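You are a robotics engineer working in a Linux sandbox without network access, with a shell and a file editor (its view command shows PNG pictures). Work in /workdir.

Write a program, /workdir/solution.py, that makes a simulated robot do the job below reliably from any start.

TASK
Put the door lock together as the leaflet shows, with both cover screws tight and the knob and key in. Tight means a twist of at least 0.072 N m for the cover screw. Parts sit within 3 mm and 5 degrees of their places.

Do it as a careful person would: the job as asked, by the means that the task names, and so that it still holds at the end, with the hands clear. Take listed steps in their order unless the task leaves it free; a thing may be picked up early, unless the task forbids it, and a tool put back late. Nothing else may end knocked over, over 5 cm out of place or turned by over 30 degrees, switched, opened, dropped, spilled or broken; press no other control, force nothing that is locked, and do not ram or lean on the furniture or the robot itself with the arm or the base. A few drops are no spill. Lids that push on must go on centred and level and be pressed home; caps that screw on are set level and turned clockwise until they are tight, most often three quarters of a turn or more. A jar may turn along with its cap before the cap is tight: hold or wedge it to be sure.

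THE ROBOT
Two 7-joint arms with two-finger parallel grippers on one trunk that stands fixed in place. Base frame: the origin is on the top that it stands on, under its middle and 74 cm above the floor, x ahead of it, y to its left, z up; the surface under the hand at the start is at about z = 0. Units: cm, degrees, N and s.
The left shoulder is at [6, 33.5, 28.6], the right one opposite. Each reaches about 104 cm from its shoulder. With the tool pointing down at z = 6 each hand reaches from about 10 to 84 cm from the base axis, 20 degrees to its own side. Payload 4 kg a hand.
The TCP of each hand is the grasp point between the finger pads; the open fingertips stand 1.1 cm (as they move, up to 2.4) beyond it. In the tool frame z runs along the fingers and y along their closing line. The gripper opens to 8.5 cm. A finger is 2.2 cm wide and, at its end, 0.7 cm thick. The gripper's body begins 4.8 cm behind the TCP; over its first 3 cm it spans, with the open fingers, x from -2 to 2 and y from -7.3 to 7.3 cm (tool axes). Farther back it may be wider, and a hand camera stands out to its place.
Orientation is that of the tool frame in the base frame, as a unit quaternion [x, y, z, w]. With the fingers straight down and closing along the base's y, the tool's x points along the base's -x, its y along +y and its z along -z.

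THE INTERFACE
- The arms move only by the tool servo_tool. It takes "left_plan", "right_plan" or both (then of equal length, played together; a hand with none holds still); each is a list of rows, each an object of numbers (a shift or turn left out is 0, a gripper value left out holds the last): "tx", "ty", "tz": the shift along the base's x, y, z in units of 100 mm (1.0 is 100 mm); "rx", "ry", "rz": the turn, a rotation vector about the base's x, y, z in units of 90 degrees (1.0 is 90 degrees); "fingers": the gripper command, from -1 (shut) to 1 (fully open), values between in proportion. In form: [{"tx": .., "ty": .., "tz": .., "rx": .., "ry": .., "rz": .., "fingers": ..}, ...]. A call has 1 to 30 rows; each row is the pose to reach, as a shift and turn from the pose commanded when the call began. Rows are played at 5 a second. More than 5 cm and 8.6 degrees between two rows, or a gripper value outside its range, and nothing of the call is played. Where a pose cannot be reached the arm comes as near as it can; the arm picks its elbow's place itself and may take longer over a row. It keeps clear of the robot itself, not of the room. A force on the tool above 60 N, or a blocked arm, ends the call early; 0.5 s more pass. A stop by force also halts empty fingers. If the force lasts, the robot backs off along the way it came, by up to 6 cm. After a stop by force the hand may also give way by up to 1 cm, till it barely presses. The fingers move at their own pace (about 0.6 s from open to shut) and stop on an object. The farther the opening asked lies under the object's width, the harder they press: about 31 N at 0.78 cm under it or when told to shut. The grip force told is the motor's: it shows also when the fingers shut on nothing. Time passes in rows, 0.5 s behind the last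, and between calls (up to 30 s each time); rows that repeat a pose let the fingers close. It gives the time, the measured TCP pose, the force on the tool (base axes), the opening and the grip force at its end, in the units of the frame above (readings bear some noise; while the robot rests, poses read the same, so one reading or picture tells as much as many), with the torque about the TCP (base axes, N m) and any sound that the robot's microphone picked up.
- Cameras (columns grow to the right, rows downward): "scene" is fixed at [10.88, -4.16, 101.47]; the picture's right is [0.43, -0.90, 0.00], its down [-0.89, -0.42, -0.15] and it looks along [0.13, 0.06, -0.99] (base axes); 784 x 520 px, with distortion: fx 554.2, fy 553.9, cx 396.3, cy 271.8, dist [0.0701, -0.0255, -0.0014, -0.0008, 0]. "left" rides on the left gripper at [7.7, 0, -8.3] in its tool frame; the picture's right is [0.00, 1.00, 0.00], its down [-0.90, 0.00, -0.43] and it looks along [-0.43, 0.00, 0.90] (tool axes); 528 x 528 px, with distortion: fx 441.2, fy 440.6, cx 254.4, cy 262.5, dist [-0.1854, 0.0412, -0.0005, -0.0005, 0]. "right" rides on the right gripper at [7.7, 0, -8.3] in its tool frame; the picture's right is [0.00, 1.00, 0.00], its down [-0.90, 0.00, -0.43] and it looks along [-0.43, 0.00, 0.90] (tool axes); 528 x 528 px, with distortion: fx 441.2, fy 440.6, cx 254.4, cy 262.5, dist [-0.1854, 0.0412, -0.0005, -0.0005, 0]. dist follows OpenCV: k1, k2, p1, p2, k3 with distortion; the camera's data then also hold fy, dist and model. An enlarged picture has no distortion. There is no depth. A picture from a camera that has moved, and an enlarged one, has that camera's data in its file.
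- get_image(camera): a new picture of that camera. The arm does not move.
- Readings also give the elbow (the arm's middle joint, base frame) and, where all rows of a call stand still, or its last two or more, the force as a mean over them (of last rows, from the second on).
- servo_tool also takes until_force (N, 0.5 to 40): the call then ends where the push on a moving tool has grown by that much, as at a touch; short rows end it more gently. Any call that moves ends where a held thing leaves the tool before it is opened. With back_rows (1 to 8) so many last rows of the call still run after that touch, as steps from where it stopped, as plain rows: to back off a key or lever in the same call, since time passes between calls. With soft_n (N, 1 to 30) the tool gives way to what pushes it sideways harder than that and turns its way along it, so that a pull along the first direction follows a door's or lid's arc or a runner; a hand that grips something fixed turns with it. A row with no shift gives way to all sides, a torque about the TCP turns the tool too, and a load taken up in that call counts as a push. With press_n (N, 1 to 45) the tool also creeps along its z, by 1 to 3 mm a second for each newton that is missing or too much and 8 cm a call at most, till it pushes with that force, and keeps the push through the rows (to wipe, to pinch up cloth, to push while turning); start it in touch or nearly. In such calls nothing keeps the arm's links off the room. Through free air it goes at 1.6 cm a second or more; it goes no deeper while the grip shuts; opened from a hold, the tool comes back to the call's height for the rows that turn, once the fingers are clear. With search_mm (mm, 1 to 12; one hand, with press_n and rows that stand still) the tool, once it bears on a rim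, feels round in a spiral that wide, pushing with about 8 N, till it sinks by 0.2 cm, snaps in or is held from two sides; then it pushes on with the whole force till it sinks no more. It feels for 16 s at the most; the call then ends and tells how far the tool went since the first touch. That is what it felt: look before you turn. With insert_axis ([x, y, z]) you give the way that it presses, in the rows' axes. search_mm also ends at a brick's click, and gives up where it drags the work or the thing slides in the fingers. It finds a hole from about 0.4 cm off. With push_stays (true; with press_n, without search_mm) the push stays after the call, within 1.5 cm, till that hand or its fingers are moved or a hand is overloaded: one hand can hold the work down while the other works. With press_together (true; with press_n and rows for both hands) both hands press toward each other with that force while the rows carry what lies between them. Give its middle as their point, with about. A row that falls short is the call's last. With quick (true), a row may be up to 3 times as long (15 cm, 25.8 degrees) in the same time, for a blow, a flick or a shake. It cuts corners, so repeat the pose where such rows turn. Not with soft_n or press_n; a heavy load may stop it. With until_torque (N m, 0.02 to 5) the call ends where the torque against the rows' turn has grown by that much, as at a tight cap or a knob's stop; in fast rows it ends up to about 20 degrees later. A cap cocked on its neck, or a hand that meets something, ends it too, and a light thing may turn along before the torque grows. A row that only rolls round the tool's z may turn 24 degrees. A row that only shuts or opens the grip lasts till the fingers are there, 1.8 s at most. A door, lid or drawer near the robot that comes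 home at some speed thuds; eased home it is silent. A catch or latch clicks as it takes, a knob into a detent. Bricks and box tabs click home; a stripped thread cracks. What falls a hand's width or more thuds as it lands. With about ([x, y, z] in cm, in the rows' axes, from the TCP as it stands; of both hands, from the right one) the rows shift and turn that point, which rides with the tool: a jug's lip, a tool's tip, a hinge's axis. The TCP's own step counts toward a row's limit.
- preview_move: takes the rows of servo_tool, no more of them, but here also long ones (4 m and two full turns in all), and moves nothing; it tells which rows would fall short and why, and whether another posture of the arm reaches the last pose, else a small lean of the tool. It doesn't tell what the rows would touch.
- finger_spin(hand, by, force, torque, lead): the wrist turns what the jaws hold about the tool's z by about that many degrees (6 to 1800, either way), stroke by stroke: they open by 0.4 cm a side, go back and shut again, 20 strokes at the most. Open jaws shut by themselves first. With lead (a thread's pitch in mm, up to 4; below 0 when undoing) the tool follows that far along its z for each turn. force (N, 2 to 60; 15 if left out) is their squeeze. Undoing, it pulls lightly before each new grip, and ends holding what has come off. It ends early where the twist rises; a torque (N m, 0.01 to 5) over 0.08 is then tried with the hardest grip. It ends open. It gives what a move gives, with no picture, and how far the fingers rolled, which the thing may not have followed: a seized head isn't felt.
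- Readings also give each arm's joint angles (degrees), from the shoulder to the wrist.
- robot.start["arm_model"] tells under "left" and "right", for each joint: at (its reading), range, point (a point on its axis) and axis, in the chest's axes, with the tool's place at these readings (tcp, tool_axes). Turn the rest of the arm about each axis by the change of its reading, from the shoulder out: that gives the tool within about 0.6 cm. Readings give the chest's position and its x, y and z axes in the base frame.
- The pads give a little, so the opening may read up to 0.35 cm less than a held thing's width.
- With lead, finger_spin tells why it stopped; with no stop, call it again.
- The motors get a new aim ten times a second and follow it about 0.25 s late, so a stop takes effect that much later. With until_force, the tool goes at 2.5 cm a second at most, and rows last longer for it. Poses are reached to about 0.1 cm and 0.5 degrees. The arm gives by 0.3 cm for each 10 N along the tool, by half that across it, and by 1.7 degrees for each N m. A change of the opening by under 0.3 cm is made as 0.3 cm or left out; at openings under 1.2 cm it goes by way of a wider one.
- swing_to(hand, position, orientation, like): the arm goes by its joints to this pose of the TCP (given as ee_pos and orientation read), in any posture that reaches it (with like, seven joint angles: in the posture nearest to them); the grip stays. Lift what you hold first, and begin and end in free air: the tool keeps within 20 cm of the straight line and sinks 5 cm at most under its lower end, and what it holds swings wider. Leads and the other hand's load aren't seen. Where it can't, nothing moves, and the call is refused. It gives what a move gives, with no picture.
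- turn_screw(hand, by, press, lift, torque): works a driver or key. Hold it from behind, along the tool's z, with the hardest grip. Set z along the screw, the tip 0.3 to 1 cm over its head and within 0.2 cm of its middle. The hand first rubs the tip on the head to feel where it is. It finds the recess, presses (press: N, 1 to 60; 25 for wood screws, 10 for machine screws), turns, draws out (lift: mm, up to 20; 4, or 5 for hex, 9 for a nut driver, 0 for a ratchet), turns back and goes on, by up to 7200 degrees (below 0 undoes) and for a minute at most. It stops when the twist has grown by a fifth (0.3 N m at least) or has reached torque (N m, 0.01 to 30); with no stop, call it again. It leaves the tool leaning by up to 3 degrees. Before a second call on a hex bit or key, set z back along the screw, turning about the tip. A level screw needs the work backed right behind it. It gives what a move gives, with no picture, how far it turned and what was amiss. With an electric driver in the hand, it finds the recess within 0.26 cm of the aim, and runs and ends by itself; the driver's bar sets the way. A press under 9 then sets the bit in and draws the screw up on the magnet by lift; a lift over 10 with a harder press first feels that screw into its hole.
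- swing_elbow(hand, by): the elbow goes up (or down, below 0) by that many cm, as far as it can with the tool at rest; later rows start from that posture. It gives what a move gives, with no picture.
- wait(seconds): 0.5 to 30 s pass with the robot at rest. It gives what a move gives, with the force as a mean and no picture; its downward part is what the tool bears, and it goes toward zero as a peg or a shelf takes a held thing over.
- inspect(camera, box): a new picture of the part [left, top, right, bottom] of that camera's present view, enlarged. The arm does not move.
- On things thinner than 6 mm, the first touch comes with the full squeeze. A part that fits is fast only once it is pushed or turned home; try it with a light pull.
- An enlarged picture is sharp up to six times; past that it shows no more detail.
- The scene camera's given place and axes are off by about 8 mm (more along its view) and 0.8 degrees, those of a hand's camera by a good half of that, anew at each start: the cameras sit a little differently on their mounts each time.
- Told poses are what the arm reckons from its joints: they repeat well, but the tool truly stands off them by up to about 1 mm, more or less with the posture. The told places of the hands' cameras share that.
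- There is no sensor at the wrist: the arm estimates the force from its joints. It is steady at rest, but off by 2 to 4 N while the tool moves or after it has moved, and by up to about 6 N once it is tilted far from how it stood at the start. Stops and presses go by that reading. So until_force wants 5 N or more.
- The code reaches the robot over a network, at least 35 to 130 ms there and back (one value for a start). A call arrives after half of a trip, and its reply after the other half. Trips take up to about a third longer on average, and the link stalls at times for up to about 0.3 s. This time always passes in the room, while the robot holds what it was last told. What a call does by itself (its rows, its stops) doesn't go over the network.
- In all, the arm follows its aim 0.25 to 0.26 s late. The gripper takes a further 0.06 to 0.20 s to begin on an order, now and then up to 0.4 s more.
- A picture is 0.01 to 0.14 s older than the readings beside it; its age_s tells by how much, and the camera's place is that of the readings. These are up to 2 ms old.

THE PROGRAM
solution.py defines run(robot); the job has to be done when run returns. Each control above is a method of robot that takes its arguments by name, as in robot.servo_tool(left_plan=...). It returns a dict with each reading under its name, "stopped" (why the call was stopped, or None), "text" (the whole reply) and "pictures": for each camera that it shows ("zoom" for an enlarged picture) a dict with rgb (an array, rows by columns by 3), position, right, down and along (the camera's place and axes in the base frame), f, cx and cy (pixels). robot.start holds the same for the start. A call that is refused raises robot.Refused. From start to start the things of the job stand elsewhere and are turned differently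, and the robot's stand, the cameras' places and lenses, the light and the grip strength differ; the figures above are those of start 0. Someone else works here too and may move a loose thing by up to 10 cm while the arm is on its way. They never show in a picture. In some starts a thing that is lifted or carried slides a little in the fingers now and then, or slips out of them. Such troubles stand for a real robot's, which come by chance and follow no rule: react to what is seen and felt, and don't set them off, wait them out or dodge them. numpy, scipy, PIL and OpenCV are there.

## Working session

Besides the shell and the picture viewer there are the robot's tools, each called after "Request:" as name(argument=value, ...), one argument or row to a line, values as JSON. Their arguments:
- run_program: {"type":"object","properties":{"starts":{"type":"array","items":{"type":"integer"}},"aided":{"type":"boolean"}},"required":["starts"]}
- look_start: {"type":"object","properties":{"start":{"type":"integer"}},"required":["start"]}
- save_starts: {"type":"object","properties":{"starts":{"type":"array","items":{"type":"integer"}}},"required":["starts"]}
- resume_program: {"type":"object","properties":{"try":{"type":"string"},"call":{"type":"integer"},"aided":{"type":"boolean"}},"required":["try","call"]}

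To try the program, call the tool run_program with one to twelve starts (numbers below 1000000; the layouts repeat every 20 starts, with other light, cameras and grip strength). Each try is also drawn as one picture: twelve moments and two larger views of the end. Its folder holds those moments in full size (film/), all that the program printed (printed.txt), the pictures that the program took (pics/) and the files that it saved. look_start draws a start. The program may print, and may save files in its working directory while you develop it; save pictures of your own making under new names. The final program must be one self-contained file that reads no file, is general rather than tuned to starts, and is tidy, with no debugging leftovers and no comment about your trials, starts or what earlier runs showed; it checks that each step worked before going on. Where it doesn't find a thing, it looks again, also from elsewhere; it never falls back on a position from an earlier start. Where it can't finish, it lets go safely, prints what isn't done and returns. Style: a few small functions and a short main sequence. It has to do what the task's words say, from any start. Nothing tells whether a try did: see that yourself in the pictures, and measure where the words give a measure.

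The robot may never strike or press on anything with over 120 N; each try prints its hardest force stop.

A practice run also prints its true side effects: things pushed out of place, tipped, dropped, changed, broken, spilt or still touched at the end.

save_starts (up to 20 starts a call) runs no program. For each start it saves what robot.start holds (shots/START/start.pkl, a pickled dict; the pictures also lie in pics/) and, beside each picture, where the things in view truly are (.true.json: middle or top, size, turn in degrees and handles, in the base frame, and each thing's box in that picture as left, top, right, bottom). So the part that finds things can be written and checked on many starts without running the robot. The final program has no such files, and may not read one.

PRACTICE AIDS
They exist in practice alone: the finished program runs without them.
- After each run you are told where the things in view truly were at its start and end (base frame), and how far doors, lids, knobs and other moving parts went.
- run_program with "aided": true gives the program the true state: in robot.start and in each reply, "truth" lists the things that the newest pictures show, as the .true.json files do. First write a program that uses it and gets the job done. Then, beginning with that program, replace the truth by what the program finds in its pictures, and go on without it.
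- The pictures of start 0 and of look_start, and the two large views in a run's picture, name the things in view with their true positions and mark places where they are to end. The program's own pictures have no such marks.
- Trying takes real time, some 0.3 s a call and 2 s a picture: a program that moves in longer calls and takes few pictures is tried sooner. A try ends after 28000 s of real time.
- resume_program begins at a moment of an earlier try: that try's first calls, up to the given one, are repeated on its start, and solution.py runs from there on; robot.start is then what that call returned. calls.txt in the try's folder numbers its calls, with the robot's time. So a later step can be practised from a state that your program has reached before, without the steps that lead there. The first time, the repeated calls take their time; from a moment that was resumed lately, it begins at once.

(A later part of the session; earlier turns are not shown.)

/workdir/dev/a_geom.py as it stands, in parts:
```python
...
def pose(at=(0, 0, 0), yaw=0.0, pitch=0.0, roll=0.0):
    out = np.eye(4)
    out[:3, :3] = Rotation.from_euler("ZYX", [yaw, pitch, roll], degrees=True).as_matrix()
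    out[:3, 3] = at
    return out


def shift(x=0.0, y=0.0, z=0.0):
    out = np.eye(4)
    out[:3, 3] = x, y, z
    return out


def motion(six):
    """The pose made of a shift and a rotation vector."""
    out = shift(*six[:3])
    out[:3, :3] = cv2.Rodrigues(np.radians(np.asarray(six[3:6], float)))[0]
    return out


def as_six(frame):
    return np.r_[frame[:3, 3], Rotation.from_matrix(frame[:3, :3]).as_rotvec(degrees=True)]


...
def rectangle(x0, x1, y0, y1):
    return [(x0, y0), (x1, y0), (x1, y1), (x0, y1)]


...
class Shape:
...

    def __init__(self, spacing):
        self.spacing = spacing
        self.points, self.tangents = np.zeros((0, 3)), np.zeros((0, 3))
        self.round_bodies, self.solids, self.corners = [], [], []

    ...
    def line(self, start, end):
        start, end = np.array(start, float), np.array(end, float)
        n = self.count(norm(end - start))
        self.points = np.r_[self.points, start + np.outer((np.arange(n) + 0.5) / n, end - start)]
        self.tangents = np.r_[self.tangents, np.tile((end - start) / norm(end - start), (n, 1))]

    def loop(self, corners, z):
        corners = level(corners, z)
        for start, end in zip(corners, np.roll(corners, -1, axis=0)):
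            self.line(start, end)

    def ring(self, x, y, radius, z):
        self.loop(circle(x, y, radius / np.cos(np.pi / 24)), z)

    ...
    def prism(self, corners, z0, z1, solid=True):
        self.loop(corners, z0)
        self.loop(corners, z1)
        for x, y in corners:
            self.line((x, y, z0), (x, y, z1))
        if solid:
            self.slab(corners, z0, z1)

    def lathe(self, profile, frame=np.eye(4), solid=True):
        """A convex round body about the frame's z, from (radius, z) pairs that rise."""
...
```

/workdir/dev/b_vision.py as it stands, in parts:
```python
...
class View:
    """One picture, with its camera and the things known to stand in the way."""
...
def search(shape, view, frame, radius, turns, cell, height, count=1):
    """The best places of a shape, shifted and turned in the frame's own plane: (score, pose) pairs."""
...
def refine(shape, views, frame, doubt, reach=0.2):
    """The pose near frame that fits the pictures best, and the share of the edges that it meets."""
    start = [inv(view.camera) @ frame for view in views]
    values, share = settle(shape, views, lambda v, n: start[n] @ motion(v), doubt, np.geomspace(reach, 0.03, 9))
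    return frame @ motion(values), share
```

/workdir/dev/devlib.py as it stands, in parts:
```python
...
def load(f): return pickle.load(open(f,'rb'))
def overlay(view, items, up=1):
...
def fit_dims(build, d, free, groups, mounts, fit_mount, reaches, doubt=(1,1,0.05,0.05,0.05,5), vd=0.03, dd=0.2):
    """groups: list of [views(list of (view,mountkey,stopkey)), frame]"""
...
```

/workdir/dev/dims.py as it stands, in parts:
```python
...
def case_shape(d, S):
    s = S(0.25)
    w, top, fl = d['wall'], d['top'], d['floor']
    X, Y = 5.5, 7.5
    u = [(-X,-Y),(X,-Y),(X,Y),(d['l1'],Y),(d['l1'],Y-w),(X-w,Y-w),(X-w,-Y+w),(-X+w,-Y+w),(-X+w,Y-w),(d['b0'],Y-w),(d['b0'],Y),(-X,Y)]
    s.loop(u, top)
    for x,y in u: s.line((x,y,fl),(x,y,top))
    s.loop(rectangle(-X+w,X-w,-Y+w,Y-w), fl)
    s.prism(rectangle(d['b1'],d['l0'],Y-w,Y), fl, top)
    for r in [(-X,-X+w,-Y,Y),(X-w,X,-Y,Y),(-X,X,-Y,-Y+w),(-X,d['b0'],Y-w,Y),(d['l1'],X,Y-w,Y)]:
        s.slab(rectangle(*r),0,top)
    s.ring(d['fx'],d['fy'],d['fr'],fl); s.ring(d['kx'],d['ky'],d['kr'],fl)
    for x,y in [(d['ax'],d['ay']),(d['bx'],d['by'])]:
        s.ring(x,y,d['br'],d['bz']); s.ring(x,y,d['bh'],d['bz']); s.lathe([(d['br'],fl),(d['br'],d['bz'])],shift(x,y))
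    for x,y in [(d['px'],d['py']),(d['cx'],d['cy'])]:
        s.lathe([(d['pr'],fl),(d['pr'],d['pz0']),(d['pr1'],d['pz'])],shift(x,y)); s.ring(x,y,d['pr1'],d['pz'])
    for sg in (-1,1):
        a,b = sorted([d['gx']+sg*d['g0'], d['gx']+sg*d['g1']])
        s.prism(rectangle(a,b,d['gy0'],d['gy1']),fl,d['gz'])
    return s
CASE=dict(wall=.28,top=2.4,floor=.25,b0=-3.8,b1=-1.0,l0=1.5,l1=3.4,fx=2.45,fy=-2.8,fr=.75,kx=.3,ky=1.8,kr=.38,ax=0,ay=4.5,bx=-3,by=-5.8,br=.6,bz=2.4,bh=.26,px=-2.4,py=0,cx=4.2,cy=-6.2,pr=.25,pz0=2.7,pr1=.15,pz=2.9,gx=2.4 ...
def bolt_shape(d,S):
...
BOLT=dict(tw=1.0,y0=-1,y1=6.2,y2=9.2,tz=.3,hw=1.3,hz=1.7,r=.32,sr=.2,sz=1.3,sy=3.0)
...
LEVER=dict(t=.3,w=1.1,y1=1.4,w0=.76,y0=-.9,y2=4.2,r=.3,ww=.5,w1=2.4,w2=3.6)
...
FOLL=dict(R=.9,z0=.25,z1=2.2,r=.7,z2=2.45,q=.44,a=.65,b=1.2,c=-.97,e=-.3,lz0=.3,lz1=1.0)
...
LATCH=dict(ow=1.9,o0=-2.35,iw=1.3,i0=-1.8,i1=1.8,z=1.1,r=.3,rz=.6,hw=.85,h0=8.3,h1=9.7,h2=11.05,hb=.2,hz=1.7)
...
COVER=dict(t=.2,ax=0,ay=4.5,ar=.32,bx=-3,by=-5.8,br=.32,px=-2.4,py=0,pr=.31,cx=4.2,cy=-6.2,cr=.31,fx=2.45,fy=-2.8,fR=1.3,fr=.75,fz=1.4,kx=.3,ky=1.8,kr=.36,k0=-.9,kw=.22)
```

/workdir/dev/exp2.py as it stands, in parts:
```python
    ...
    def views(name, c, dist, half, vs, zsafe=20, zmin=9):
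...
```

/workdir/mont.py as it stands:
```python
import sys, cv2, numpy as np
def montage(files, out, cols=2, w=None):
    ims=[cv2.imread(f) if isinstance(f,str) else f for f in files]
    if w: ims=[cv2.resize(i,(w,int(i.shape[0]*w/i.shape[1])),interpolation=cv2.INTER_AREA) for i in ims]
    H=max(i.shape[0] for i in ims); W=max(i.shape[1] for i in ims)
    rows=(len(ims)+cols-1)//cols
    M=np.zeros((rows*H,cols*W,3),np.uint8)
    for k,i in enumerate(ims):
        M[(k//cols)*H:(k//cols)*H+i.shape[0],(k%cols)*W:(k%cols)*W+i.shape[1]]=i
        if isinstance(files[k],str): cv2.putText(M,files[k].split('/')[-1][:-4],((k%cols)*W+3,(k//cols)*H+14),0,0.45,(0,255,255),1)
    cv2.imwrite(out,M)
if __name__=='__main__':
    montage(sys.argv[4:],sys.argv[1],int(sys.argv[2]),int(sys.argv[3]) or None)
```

View /workdir/tmp/a.png

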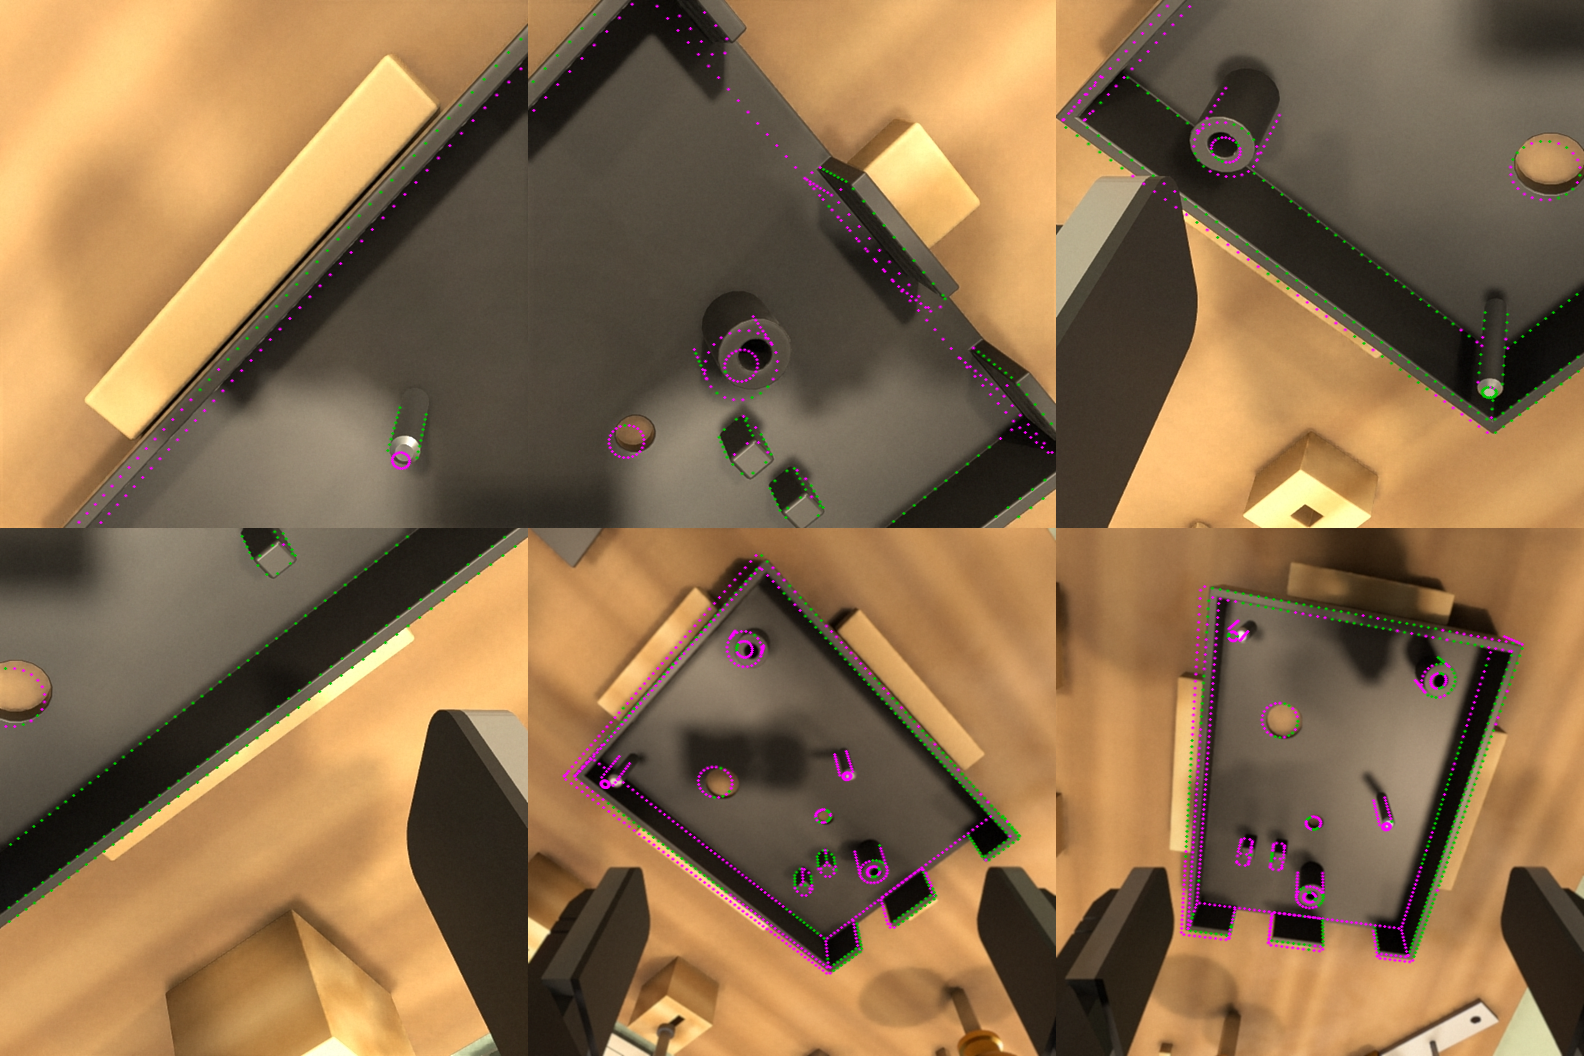

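```bash
cd /workdir; python3 - <<'EOF'
s=open('dev/dims.py').read()
s=s.replace("    s.loop(rectangle(-X+w,X-w,-Y+w,Y-w), fl)\n","    s.loop(u, fl) if 0 else [s.line((*a,fl),(*b,fl)) for a,b in zip(u[3:9],u[4:10])]\n    s.line((d['b0'],Y,fl),(d['b1'],Y,fl)); s.line((d['l0'],Y,fl),(d['l1'],Y,fl))\n")
s=s.replace("wall=.28,top=2.4,floor=.25,b0=-3.8,b1=-1.0,l0=1.5,l1=3.4,fx=2.45","wall=.25,top=2.2,floor=.25,b0=-3.8,b1=-1.05,l0=1.45,l1=3.35,fx=2.4").replace("bz=2.4","bz=2.2").replace("gx=2.45,g0=.45","gx=2.4,g0=.5").replace("pz0=2.7,pr1=.15,pz=2.9","pz0=2.6,pr1=.15,pz=2.8")
open('dev/dims.py','w').write(s)
EOF
cat > dev/fit1.py <<'EOF'
exec(open('/workdir/dev/devlib.py').read())
from mont import montage
import time
from scipy.optimize import least_squares
sh=case_shape(CASE,Shape)
mounts={}
for m,R,suf in [('L','004',''),('R','005','')]:
    obs=[]
    for k in range(5):
        v=View(load(f'runs/{R}_start2/case{k}{suf}.pkl')['pic'])
        t=time.time()
        sc,f=search(sh,v,pose((34,-1.5,1.0)),1.4,[-2,-1,0,1,2],0.1,1.5)[0]
        t1=time.time()
        f,share=refine(sh,[v],f,(.3,.3,.3,1,1,1),0.2)
        print(m,k,round(sc,2),round(share,2),np.round(as_six(f),2),round(t1-t,2),round(time.time()-t1,2))
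        obs.append((v.told,inv(v.told)@f))
    def res(x):
        C=pose(x[6:9],x[9])
        return np.concatenate([as_six(inv(C)@T@motion(x)@P)/np.r_[[.04]*3,[.1]*3] for T,P in obs]+[x[:6]/.5])
    r=least_squares(res,np.r_[np.zeros(6),34,-1.5,1,0]); print(np.round(r.x,3)); print(np.round(r.fun[:-6].reshape(-1,6)*np.r_[[.04]*3,[.1]*3],3))
    mounts[m]=motion(r.x)
vs=[]
for k in range(5):
    for j in range(4): vs.append((View(load(f'runs/004_start2/case{k}_{j}.pkl')['pic']),'L',f'L{k}'))
    vs.append((View(load(f'runs/005_start2/case{k}_z.pkl')['pic']),'R',f'R{k}'))
g=[[vs,pose((34,-1.5,1.0))]]
d=fit_dims(case_shape,CASE,list(CASE),g,mounts,True,[.2,.15,.12,.1,.1,.08,.06,.05,.04,.03,.03,.03],doubt=(.1,.1,.02,.02,.02,.2))
pickle.dump(mounts,open('tmp/mounts2.pkl','wb'))
sh=case_shape(d,Shape)
montage([overlay(vs[i][0],[(sh,g[0][1])]) for i in (11,12,19)],'tmp/a.png',3)
EOF
python3 dev/fit1.py
```

```text
L 0 0.34 0.28 [33.44 -1.18  0.89  0.78 -0.39 -0.37] 0.05 0.06
L 1 0.36 0.34 [34.28 -0.89  1.17  1.29 -0.3  -0.55] 0.05 0.06
L 2 0.47 0.77 [33.8  -0.86  1.24  0.09 -0.29 -0.41] 0.05 0.06
L 3 0.51 0.8 [ 3.454e+01 -1.120e+00  1.180e+00 -3.300e-01 -1.000e-02 -1.100e-01] 0.05 0.06
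L 4 0.48 0.73 [33.28 -1.55  1.21  0.53  0.22 -0.17] 0.05 0.06
[-0.143  0.462  0.205 -0.078 -0.532  0.315 33.948 -1.481  1.067 -0.755]
[[-1.600e-02 -2.500e-02 -3.880e-01  2.490e-01 -4.700e-01  7.100e-02]
 [ 1.600e-02  9.600e-02 -1.080e-01  1.208e+00  2.310e-01 -1.150e-01]
 [-5.000e-03  1.100e-02  1.910e-01 -2.060e-01 -1.020e-01 -1.660e-01]
 [ 5.300e-02  1.000e-03  1.370e-01 -2.710e-01  3.410e-01  1.340e-01]
 [-4.800e-02 -8.400e-02  1.670e-01  2.740e-01 -1.600e-02  7.700e-02]]
R 0 0.4 0.72 [ 3.372e+01 -1.010e+00  7.100e-01 -4.300e-01  3.000e-02  9.000e-02] 0.05 0.06
R 1 0.43 0.7 [ 3.359e+01 -1.770e+00  7.000e-01 -3.900e-01  9.000e-02 -3.000e-02] 0.05 0.06
R 2 0.45 0.37 [33.64 -1.26  0.93  0.76 -0.14 -0.07] 0.05 0.06
R 3 0.39 0.38 [33.73 -1.79  0.93 -0.67 -0.72  0.2 ] 0.04 0.06
R 4 0.44 0.43 [34.15 -0.83  0.98 -0.26  0.   -0.2 ] 0.05 0.06
[-5.3000e-01  2.6300e-01 -1.3900e-01 -8.5000e-02  1.4900e-01 -1.0000e-03
  3.4092e+01 -1.4510e+00  1.0570e+00  3.7000e-02]
[[-0.076 -0.036 -0.202 -0.278 -0.058  0.054]
 [-0.028 -0.023 -0.217 -0.304  0.236 -0.07 ]
 [ 0.032  0.004  0.12   0.919 -0.103 -0.04 ]
 [ 0.072 -0.052  0.128 -0.605 -0.575  0.232]
 [ 0.     0.106  0.171 -0.188 -0.14  -0.176]]
wall=0.283(1) top=2.272(45) floor=0.381(45) b0=-3.795(4) b1=-1.034(5) l0=1.421(5) l1=3.387(6) fx=2.402(4) fy=-2.722(4) fr=0.741(3) kx=0.296(3) ky=1.800(4) kr=0.383(2) ax=-0.003(2) ay=4.504(3) bx=-3.003(2) by=-5.809(3) br=0.591(1) bz=2.281(45) bh=0.261(2) px=-2.397(3) py=-0.013(3) cx=4.207(4) cy=-6.209(5) pr=0.247(2) pz0=2.779(68) pr1=0.153(2) pz=2.900(45) gx=2.397(5) g0=0.460(6) g1=0.985(5) gy0=2.947(5) gy1=3.696(9) gz=1.632(47)
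pose [ 3.400e+01 -1.486e+00  1.008e+00 -5.000e-03 -1.000e-03 -5.800e-02]
L [-0.155  0.468  0.436 -0.058 -0.472 -0.318] [0.02  0.021 0.043 0.038 0.046 0.101]
R [-0.535  0.206 -0.332 -0.129  0.25   0.055] [0.026 0.026 0.043 0.054 0.062 0.102]
   L0 [ 0.     0.045 -0.033 -0.07   0.001 -0.002]
   L1 [-0.012 -0.019  0.023  0.027 -0.016  0.01 ]
   L2 [ 0.018 -0.026  0.019  0.006  0.007 -0.058]
   L3 [ 0.004 -0.032 -0.005  0.053 -0.035  0.037]
   L4 [-0.011  0.032 -0.004 -0.015  0.043  0.004]
   R0 [-0.029  0.015 -0.011 -0.015 -0.027  0.02 ]
   R1 [ 0.029  0.004  0.004 -0.008  0.023  0.011]
   R2 [ 0.005 -0.011 -0.006  0.005 -0.008  0.002]
   R3 [ 0.036 -0.009  0.009  0.012  0.033 -0.014]
   R4 [-0.04   0.     0.003  0.006 -0.02  -0.019]
median res [0.94 0.57 0.51 0.37 0.25 0.38 0.7  0.26 0.31 0.26 0.25 0.59 0.29 0.19
 0.39 0.36 0.73 0.17 0.31 0.26 0.43 0.32 0.15 0.23 0.28]
```

```bash
cd /workdir; python3 - <<'EOF'
import re
s=open('dev/dims.py').read()
s=re.sub(r"CASE=dict\(.*\)","CASE=dict(wall=.3,top=2.3,floor=.4,b0=-3.8,b1=-1.0,l0=1.4,l1=3.4,fx=2.4,fy=-2.7,fr=.75,kx=.3,ky=1.8,kr=.38,ax=0,ay=4.5,bx=-3,by=-5.8,br=.6,bz=2.3,bh=.26,px=-2.4,py=0,cx=4.2,cy=-6.2,pr=.25,pz0=2.75,pr1=.15,pz=2.9,gx=2.4,g0=.46,g1=.98,gy0=3.0,gy1=3.7,gz=1.6)",s)
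open('dev/dims.py','w').write(s)
EOF
sed -i '1a np.set_printoptions(suppress=True,linewidth=200)' dev/fit1.py; echo "np.set_printoptions(suppress=True,linewidth=200)" >> dev/devlib.py; python3 dev/fit1.py
```

```text
L 0 0.33 0.4 [33.31 -1.32  1.14  0.07 -0.15 -0.38] 0.05 0.06
L 1 0.36 0.47 [34.47 -1.2   1.01  0.2  -0.16 -0.38] 0.05 0.06
L 2 0.49 0.83 [33.76 -0.84  1.21  0.45 -0.32 -0.22] 0.05 0.06
L 3 0.52 0.82 [34.56 -1.08  1.2   0.07 -0.28 -0.21] 0.05 0.06
L 4 0.5 0.82 [33.24 -1.59  1.17  0.5   0.57 -0.08] 0.05 0.06
[-0.322  0.434  0.462 -0.124 -0.158 -0.759 33.941 -1.61   0.832  0.422]
[[-0.159 -0.097 -0.152 -0.082 -0.273 -0.039]
 [ 0.145 -0.064 -0.283  0.077  0.001 -0.038]
 [-0.006  0.05   0.156  0.028 -0.076 -0.024]
 [-0.016  0.112  0.154  0.134  0.198 -0.017]
 [ 0.036 -0.002  0.124  0.155  0.234  0.119]]
R 0 0.4 0.76 [33.73 -1.01  0.67 -0.24  0.03  0.06] 0.04 0.06
R 1 0.4 0.69 [33.6  -1.75  0.69 -0.1  -0.12  0.03] 0.05 0.05
R 2 0.46 0.46 [33.58 -1.27  0.78  0.25  0.31  0.06] 0.05 0.06
R 3 0.37 0.33 [33.85 -1.85  1.11 -0.51 -0.77 -0.01] 0.05 0.06
R 4 0.39 0.44 [33.85 -0.79  0.94 -0.09 -0.12 -0.04] 0.05 0.06
[-0.436  0.247  0.176 -0.133  0.159 -0.096 34.042 -1.374  0.749  0.15 ]
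[[-0.021 -0.012 -0.247 -0.08  -0.101  0.006]
 [-0.063 -0.085 -0.235  0.032  0.04  -0.023]
 [ 0.045  0.083 -0.008  0.42   0.289  0.062]
 [ 0.12  -0.071  0.334 -0.398 -0.641 -0.005]
 [-0.081  0.085  0.156 -0.071 -0.284 -0.04 ]]
wall=0.280(1) top=2.331(45) floor=0.437(45) b0=-3.777(4) b1=-1.028(4) l0=1.434(5) l1=3.382(5) fx=2.421(4) fy=-2.692(4) fr=0.750(3) kx=0.302(3) ky=1.799(3) kr=0.390(2) ax=-0.002(2) ay=4.504(3) bx=-3.003(2) by=-5.795(3) br=0.592(1) bz=2.357(45) bh=0.271(1) px=-2.400(3) py=-0.004(3) cx=4.203(4) cy=-6.205(4) pr=0.250(2) pz0=2.851(68) pr1=0.153(2) pz=2.966(45) gx=2.404(6) g0=0.463(7) g1=0.973(5) gy0=3.010(8) gy1=3.703(10) gz=1.706(48)
pose [33.966 -1.54   1.004  0.003  0.002  0.108]
L [-0.214  0.452  0.413 -0.182 -0.399 -0.502] [0.019 0.021 0.043 0.037 0.044 0.101]
R [-0.459  0.391 -0.021  0.151  0.212 -0.181] [0.032 0.036 0.043 0.084 0.08  0.105]
   L0 [-0.002  0.019 -0.005 -0.037 -0.013 -0.01 ]
   L1 [-0.018  0.001 -0.003  0.001 -0.003  0.002]
   L2 [-0.008 -0.001  0.004  0.049  0.012 -0.018]
   L3 [ 0.004 -0.016  0.014 -0.014  0.012  0.011]
   L4 [ 0.024 -0.003 -0.011  0.001 -0.011  0.018]
   R0 [-0.003 -0.002  0.006 -0.01   0.     0.031]
   R1 [ 0.003  0.005  0.009 -0.01   0.002 -0.015]
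   R2 [-0.007 -0.002 -0.042  0.003 -0.015 -0.017]
   R3 [-0.01   0.003 -0.014 -0.001 -0.006 -0.003]
   R4 [ 0.017 -0.003  0.041  0.022  0.019  0.003]
median res [0.23 0.26 0.22 0.27 0.41 0.36 0.27 0.27 0.27 1.35 0.22 0.4  0.23 0.15 0.68 0.21 0.27 0.21 0.31 1.29 0.46 0.84 0.26 0.26 0.41]
```

View /workdir/tmp/a.png

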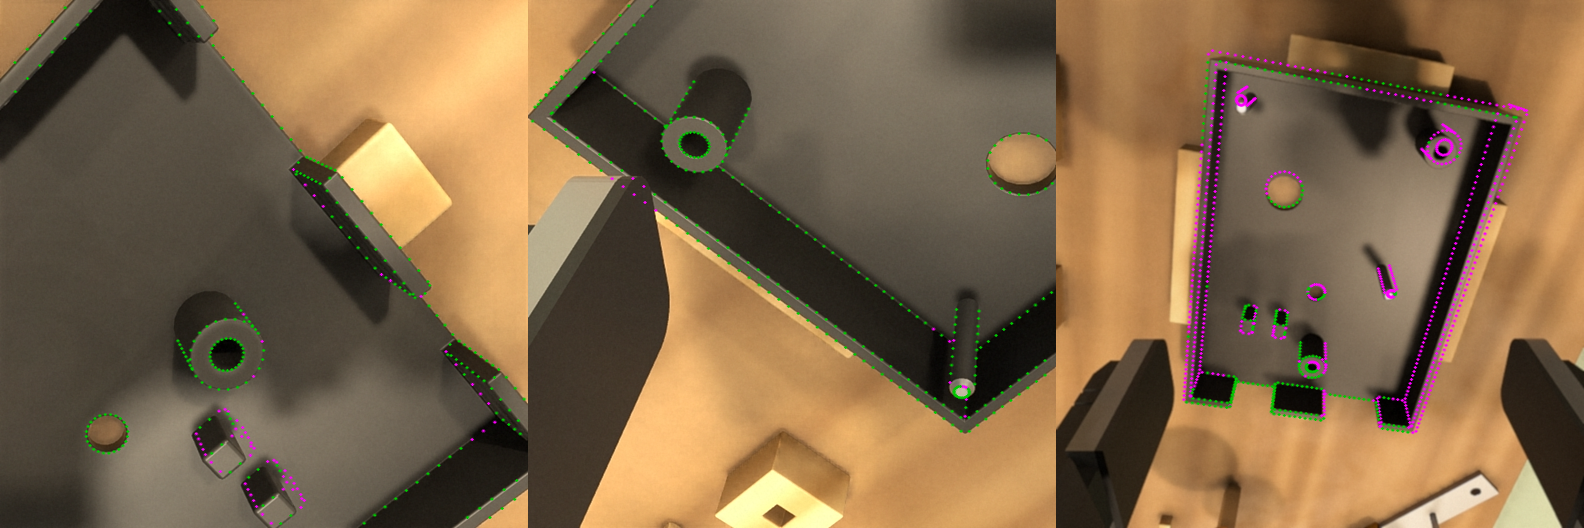

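```bash
cd /workdir; cat >> dev/b_vision.py <<'EOF'


def locate(shape, views, frames, radius, turns, doubt, cell=0.1):
    """Searches the first view around each of the frames and refines what it finds: the best pose and its share."""
    best = frames[0], 0.0
    for frame in frames:
        for _, found in search(shape, views[0], frame, radius, turns, cell, shape.height):
            best = max(best, refine(shape, views, found, doubt, 2 * cell), key=lambda fit: fit[1])
    return best
EOF
sed -i 's/    def __init__(self, spacing):/    def __init__(self, spacing, height=1.0):/; s/        self.spacing = spacing$/        self.spacing, self.height = spacing, height/' dev/a_geom.py
python3 - <<'EOF'
s=open('/workdir/dev/fit1.py').read()
s=s.replace("""        sc,f=search(sh,v,pose((34,-1.5,1.0)),1.4,[-2,-1,0,1,2],0.1,1.5)[0]
        t1=time.time()
        f,share=refine(sh,[v],f,(.3,.3,.3,1,1,1),0.2)
""","""        sc=0;t1=t
        f,share=locate(sh,[v],[pose((34,-1.5,1.0+z)) for z in np.arange(-.8,.81,.2)],1.4,[-1.5,-.75,0,.75,1.5],(.3,.3,.3,1,1,1))
""").replace("[.2,.15,.12,.1,.1,.08,.06,.05,.04,.03,.03,.03]","[.1,.1,.08,.06,.05,.04,.03,.03,.03]").replace("list(CASE)","[k for k in CASE if k!='top']").replace("doubt=(.1,.1,.02,","doubt=(.1,.1,.1,")
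open('/workdir/dev/fit1.py','w').write(s)
EOF
python3 dev/fit1.py
```

```text
L 0 0 0.74 [33.41 -1.19  1.47  0.4  -0.04 -0.42] 0.0 0.82
L 1 0 0.77 [34.32 -1.02  1.47  0.16 -0.32 -0.38] 0.0 0.75
L 2 0 0.83 [33.76 -0.84  1.21  0.45 -0.32 -0.22] 0.0 0.8
L 3 0 0.82 [34.56 -1.07  1.21  0.05 -0.29 -0.2 ] 0.0 0.74
L 4 0 0.82 [33.24 -1.58  1.17  0.45  0.52 -0.12] 0.0 0.78
[-0.21   0.503  0.363 -0.122 -0.375 -0.303 33.968 -1.546  1.1   -0.078]
[[-0.014  0.014  0.002  0.031 -0.165 -0.038]
 [ 0.011 -0.017  0.003  0.04   0.05   0.004]
 [ 0.01   0.001  0.009  0.034 -0.073 -0.03 ]
 [-0.013  0.015  0.011  0.118  0.192 -0.011]
 [ 0.005 -0.013 -0.024  0.101  0.183  0.074]]
R 0 0 0.76 [33.73 -1.01  0.67 -0.24  0.03  0.06] 0.0 0.74
R 1 0 0.7 [33.6  -1.75  0.69 -0.11 -0.13  0.03] 0.0 0.73
R 2 0 0.76 [33.63 -1.24  0.58 -0.31 -0.03 -0.12] 0.0 0.77
R 3 0 0.81 [33.64 -1.65  0.6  -0.21 -0.22 -0.13] 0.0 0.76
R 4 0 0.79 [34.15 -1.02  0.57 -0.26  0.17 -0.15] 0.0 0.8
[-0.505  0.259 -0.348 -0.12   0.194  0.165 34.034 -1.448  1.03  -0.17 ]
[[-0.008  0.01  -0.005 -0.043 -0.087  0.064]
 [ 0.     0.002  0.006  0.013  0.064  0.034]
 [-0.006 -0.    -0.011 -0.05   0.058 -0.02 ]
 [ 0.006 -0.001  0.02  -0.136  0.046 -0.026]
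 [ 0.008 -0.01  -0.01  -0.111 -0.053 -0.051]]
wall=0.283(1) floor=0.392(4) b0=-3.788(4) b1=-1.034(4) l0=1.428(4) l1=3.384(5) fx=2.407(4) fy=-2.692(4) fr=0.762(3) kx=0.306(4) ky=1.806(4) kr=0.382(3) ax=-0.002(3) ay=4.501(3) bx=-3.003(2) by=-5.811(3) br=0.591(1) bz=2.305(5) bh=0.266(1) px=-2.404(2) py=-0.011(2) cx=4.207(4) cy=-6.218(4) pr=0.248(2) pz0=2.813(49) pr1=0.155(2) pz=2.922(7) gx=2.398(5) g0=0.469(5) g1=0.976(5) gy0=2.947(5) gy1=3.698(9) gz=1.655(13)
pose [34.001 -1.494  1.053 -0.    -0.001  0.067]
L [-0.204  0.465  0.389 -0.141 -0.34  -0.471] [0.019 0.021 0.044 0.036 0.044 0.098]
R [-0.54   0.216 -0.404 -0.144  0.255 -0.056] [0.026 0.027 0.044 0.055 0.062 0.099]
   L0 [-0.001  0.043  0.001 -0.062  0.028 -0.023]
   L1 [-0.011 -0.027  0.006  0.046 -0.009 -0.01 ]
   L2 [ 0.02  -0.008  0.006  0.024 -0.003 -0.014]
   L3 [-0.007 -0.043 -0.002  0.01  -0.013  0.026]
   L4 [-0.001  0.035 -0.011 -0.018 -0.003  0.019]
   R0 [-0.031  0.007 -0.011  0.    -0.034  0.014]
   R1 [ 0.03  -0.011  0.002  0.014  0.026  0.011]
   R2 [ 0.005 -0.005 -0.01  -0.003 -0.016  0.002]
   R3 [ 0.037 -0.005  0.007  0.004  0.043 -0.014]
   R4 [-0.042  0.014  0.011 -0.016 -0.019 -0.016]
median res [0.22 0.66 0.22 0.32 0.25 0.41 0.28 0.31 0.27 0.29 0.44 0.52 0.21 0.16 0.38 0.35 0.32 0.18 0.26 0.25 0.5  0.39 0.35 0.21 0.32]
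```

```bash
cd /workdir; cat >> dev/dims.py <<'EOF'
def knob_shape(d,S):
    s=S(0.12)
    a=np.radians(np.linspace(-80,88,22))
    s.lathe(np.c_[d['R']*np.cos(a),d['zc']+d['H']*np.sin(a)])
    s.lathe([(d['cr'],d['c0']),(d['cr'],d['c1'])]); s.ring(0,0,d['cr'],d['c0']); s.ring(0,0,d['cr'],d['c1'])
    s.prism(rectangle(-d['q'],d['q'],-d['q'],d['q']),0,d['c0'])
    return s
KNOB=dict(R=2.4,H=1.7,zc=5.9,cr=1.1,c0=3.0,c1=3.4,q=.4)
def key_shape(d,S):
    s=S(0.1)
    s.lathe([(d['r'],d['c1']),(d['r'],d['z1'])])
    s.lathe([(d['cr'],d['c0']),(d['cr'],d['c1'])]); s.ring(0,0,d['cr'],d['c0']); s.ring(0,0,d['cr'],d['c1'])
    a=np.radians(np.linspace(-85,85,8))
    F=pose((0,0,d['bz']),roll=90)
    s.lathe(np.c_[d['bR']+d['br']*np.cos(a),d['br']*np.sin(a)],F,solid=False)
    s.lathe(np.c_[d['bR']-d['br']*np.cos(a),-d['br']*np.sin(a)],F,solid=False)
    s.prism(rectangle(d['x0'],d['x1'],-d['w'],d['w']),-.2,d['h'])
    s.loop(rectangle(d['s0'],d['s1'],-d['sw'],d['sw']),d['h'])
    return s
KEY=dict(r=.3,z1=4.9,cr=.45,c0=2.6,c1=2.9,bz=6.05,bR=1.05,br=.2,x0=-1.6,x1=1.2,w=1.3,h=2.4,s0=-1.1,s1=.35,sw=.35)
def screw_shape(d,S):
    s=S(0.06)
    s.lathe([(d['r0'],0),(d['r'],.06),(d['r'],d['L'])]); s.ring(0,0,d['r0'],0)
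    s.lathe([(d['R'],d['L']),(d['R'],d['h1']),(d['R1'],d['h2'])]); s.ring(0,0,d['R'],d['L']); s.ring(0,0,d['R1'],d['h2'])
    return s
SCREW=dict(r0=.2,r=.25,L=1.8,R=.45,h1=2.1,R1=.33,h2=2.2)
def block_shape(d,S):
    s=S(0.15)
    s.prism(rectangle(-d['w'],d['w'],-d['w'],d['w']),0,d['h']); s.loop(rectangle(-d['q'],d['q'],-d['q'],d['q']),d['h'])
    return s
EOF
cat > dev/fit2.py <<'EOF'
exec(open('/workdir/dev/devlib.py').read())
from mont import montage
mounts=load('tmp/mounts2.pkl')
def at(c,yaw,off): return pose((c[0],c[1],c[2]),yaw+90)@shift(*off)
jobs=[('bolt',bolt_shape,BOLT,'L',at((25.6,14.7,1.05),-130,(0,-4.1,0)),['y0'],3),
('lever',lever_shape,LEVER,'L',at((32.2,31.2,1.85),-90,(0,-1.65,0)),[],3),
('foll',foll_shape,FOLL,'L',at((47.8,29.4,1.05),-110,(0,0,0)),[],3),
('latch',latch_shape,LATCH,'L',at((47.5,18.5,1.05),-90,(0,-4.35,0)),[],3),
('cover',cover_shape,COVER,'R',at((28,-21,2.23),-90,(0,0,0)),['t'],3),
('knob',knob_shape,KNOB,'L',at((36.8,14.1,1.05),166,(0,0,0)),[],3),
('key',key_shape,KEY,'L',at((47.7,2.5,1.25),-90,(0,0,0)),[],3)]
ims=[]
for name,build,D,m,F,fixed,n in jobs:
    if len(sys.argv)>1 and name not in sys.argv: continue
    print('==',name)
    R='004' if m=='L' else '005'
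    vs=[(View(load(f'runs/{R}_start2/{name}{k}_z.pkl')['pic'],mounts[m]),m,f'{name}{k}') for k in range(n)]
    g=[[vs,F]]
    d=fit_dims(build,D,[k for k in D if k not in fixed or k=='y0'],g,mounts,False,[.25,.2,.2,.15,.15,.12,.1,.1,.08,.06,.05,.04,.03,.03,.03],doubt=(.2,.2,.03,.05,.05,1))
    sh=build(d,Shape)
    ims+=[overlay(v[0],[(sh,g[0][1])]) for v in vs[1:]]
montage(ims,'tmp/a.png',4,396)
EOF
python3 dev/fit2.py
```

```text
== bolt
tw=0.983(3) y0=-0.978(9) y1=6.299(13) y2=9.195(18) tz=0.323(24) hw=1.282(5) hz=1.625(24) r=0.324(5) sr=0.200(4) sz=1.507(31) sy=3.006(11)
pose [ 22.871  11.526   1.064  -0.001  -0.    -40.29 ]
   bolt0 [-0.021  0.007 -0.001 -0.011 -0.036 -0.   ]
   bolt1 [ 0.002 -0.023  0.007  0.042  0.007 -0.004]
   bolt2 [-0.005 -0.003 -0.014  0.023 -0.01   0.   ]
median res [0.14 0.22 0.38]
== lever
t=0.295(9) w=1.110(2) y1=1.401(21) w0=0.779(4) y0=-0.909(6) y2=4.310(10) r=0.300(2) ww=0.494(2) w1=2.407(6) w2=3.594(7)
pose [32.186 29.467  1.862 -0.004 -0.003  0.085]
   lever0 [-0.015  0.017 -0.002 -0.015 -0.021 -0.009]
   lever1 [ 0.001 -0.01   0.002  0.017  0.004  0.009]
   lever2 [-0.013 -0.014 -0.008  0.025 -0.023 -0.005]
median res [0.14 0.08 0.07]
== foll
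R=0.900(2) z0=0.361(48) z1=2.167(44) r=0.700(2) z2=2.467(44) q=0.434(2) a=0.661(4) b=1.156(4) c=-0.935(4) e=-0.313(6) lz0=0.357(48) lz1=1.066(46)
pose [ 47.76   29.374   1.055   0.      0.003 -20.126]
   foll0 [-0.013  0.013 -0.008 -0.007 -0.025  0.001]
   foll1 [-0.012 -0.009 -0.011  0.024 -0.014  0.01 ]
   foll2 [ 0.006 -0.002  0.018 -0.009  0.004 -0.018]
median res [0.22 0.18 0.26]
== latch
ow=1.874(4) o0=-2.376(5) iw=1.329(4) i0=-1.809(7) i1=1.825(7) z=0.957(13) r=0.245(5) rz=0.519(14) hw=0.844(5) h0=8.208(14) h1=9.526(29) h2=11.038(22) hb=0.186(36) hz=1.756(14)
pose [47.465 14.186  1.051 -0.006 -0.001  0.143]
   latch0 [-0.023  0.012 -0.003 -0.01  -0.039  0.013]
   latch1 [ 0.005 -0.014  0.005  0.023  0.007  0.014]
   latch2 [ 0.019  0.008 -0.005 -0.016  0.047 -0.01 ]
median res [0.17 0.27 0.24]
== cover
ax=0.003(15) ay=4.523(13) ar=0.338(9) bx=-2.991(11) by=-5.802(12) br=0.296(7) px=-2.391(10) py=-0.002(10) pr=0.291(7) cx=4.220(15) cy=-6.209(14) cr=0.298(9) fx=2.410(10) fy=-2.710(8) fR=1.289(6) fr=0.727(7) fz=1.317(15) kx=0.308(17) ky=1.804(9) kr=0.341(10) k0=-0.877(25) kw=0.207(21)
pose [ 28.001 -20.954   2.279  -0.045  -0.004   0.058]
   cover0 [ 0.013 -0.007  0.046  0.015  0.019 -0.004]
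   cover1 [ 0.018  0.011  0.007 -0.017  0.054  0.022]
   cover2 [-0.026  0.015  0.023 -0.023 -0.011  0.038]
median res [0.25 0.17 0.14]
== knob
R=2.391(8) H=1.693(26) zc=6.044(28) cr=1.096(6) c0=3.262(29) c1=3.262(29) q=0.403(3)
pose [  36.795   14.036    1.056   -0.006    0.    -103.66 ]
   knob0 [0. 0. 0. 0. 0. 0.]
   knob1 [-0.007 -0.001 -0.001  0.002 -0.006  0.005]
   knob2 [ 0.005 -0.009 -0.001  0.014  0.009  0.004]
median res [0.11 0.13]
== key
r=0.292(3) z1=4.900(200) cr=0.459(3) c0=2.509(13) c1=2.804(11) bz=6.057(17) bR=1.053(8) br=0.214(5) x0=-1.849(5) x1=1.361(5) w=1.504(2) h=2.500(7) s0=-1.235(9) s1=0.350(200) sw=0.225(4)
pose [47.717  2.464  1.254  0.004 -0.013  0.059]
   key0 [-0.022  0.005  0.008 -0.011 -0.04  -0.005]
   key1 [ 0.001 -0.013 -0.016  0.033  0.004  0.008]
   key2 [0.001 0.011 0.009 0.006 0.002 0.001]
median res [0.08 0.11 0.14]
```

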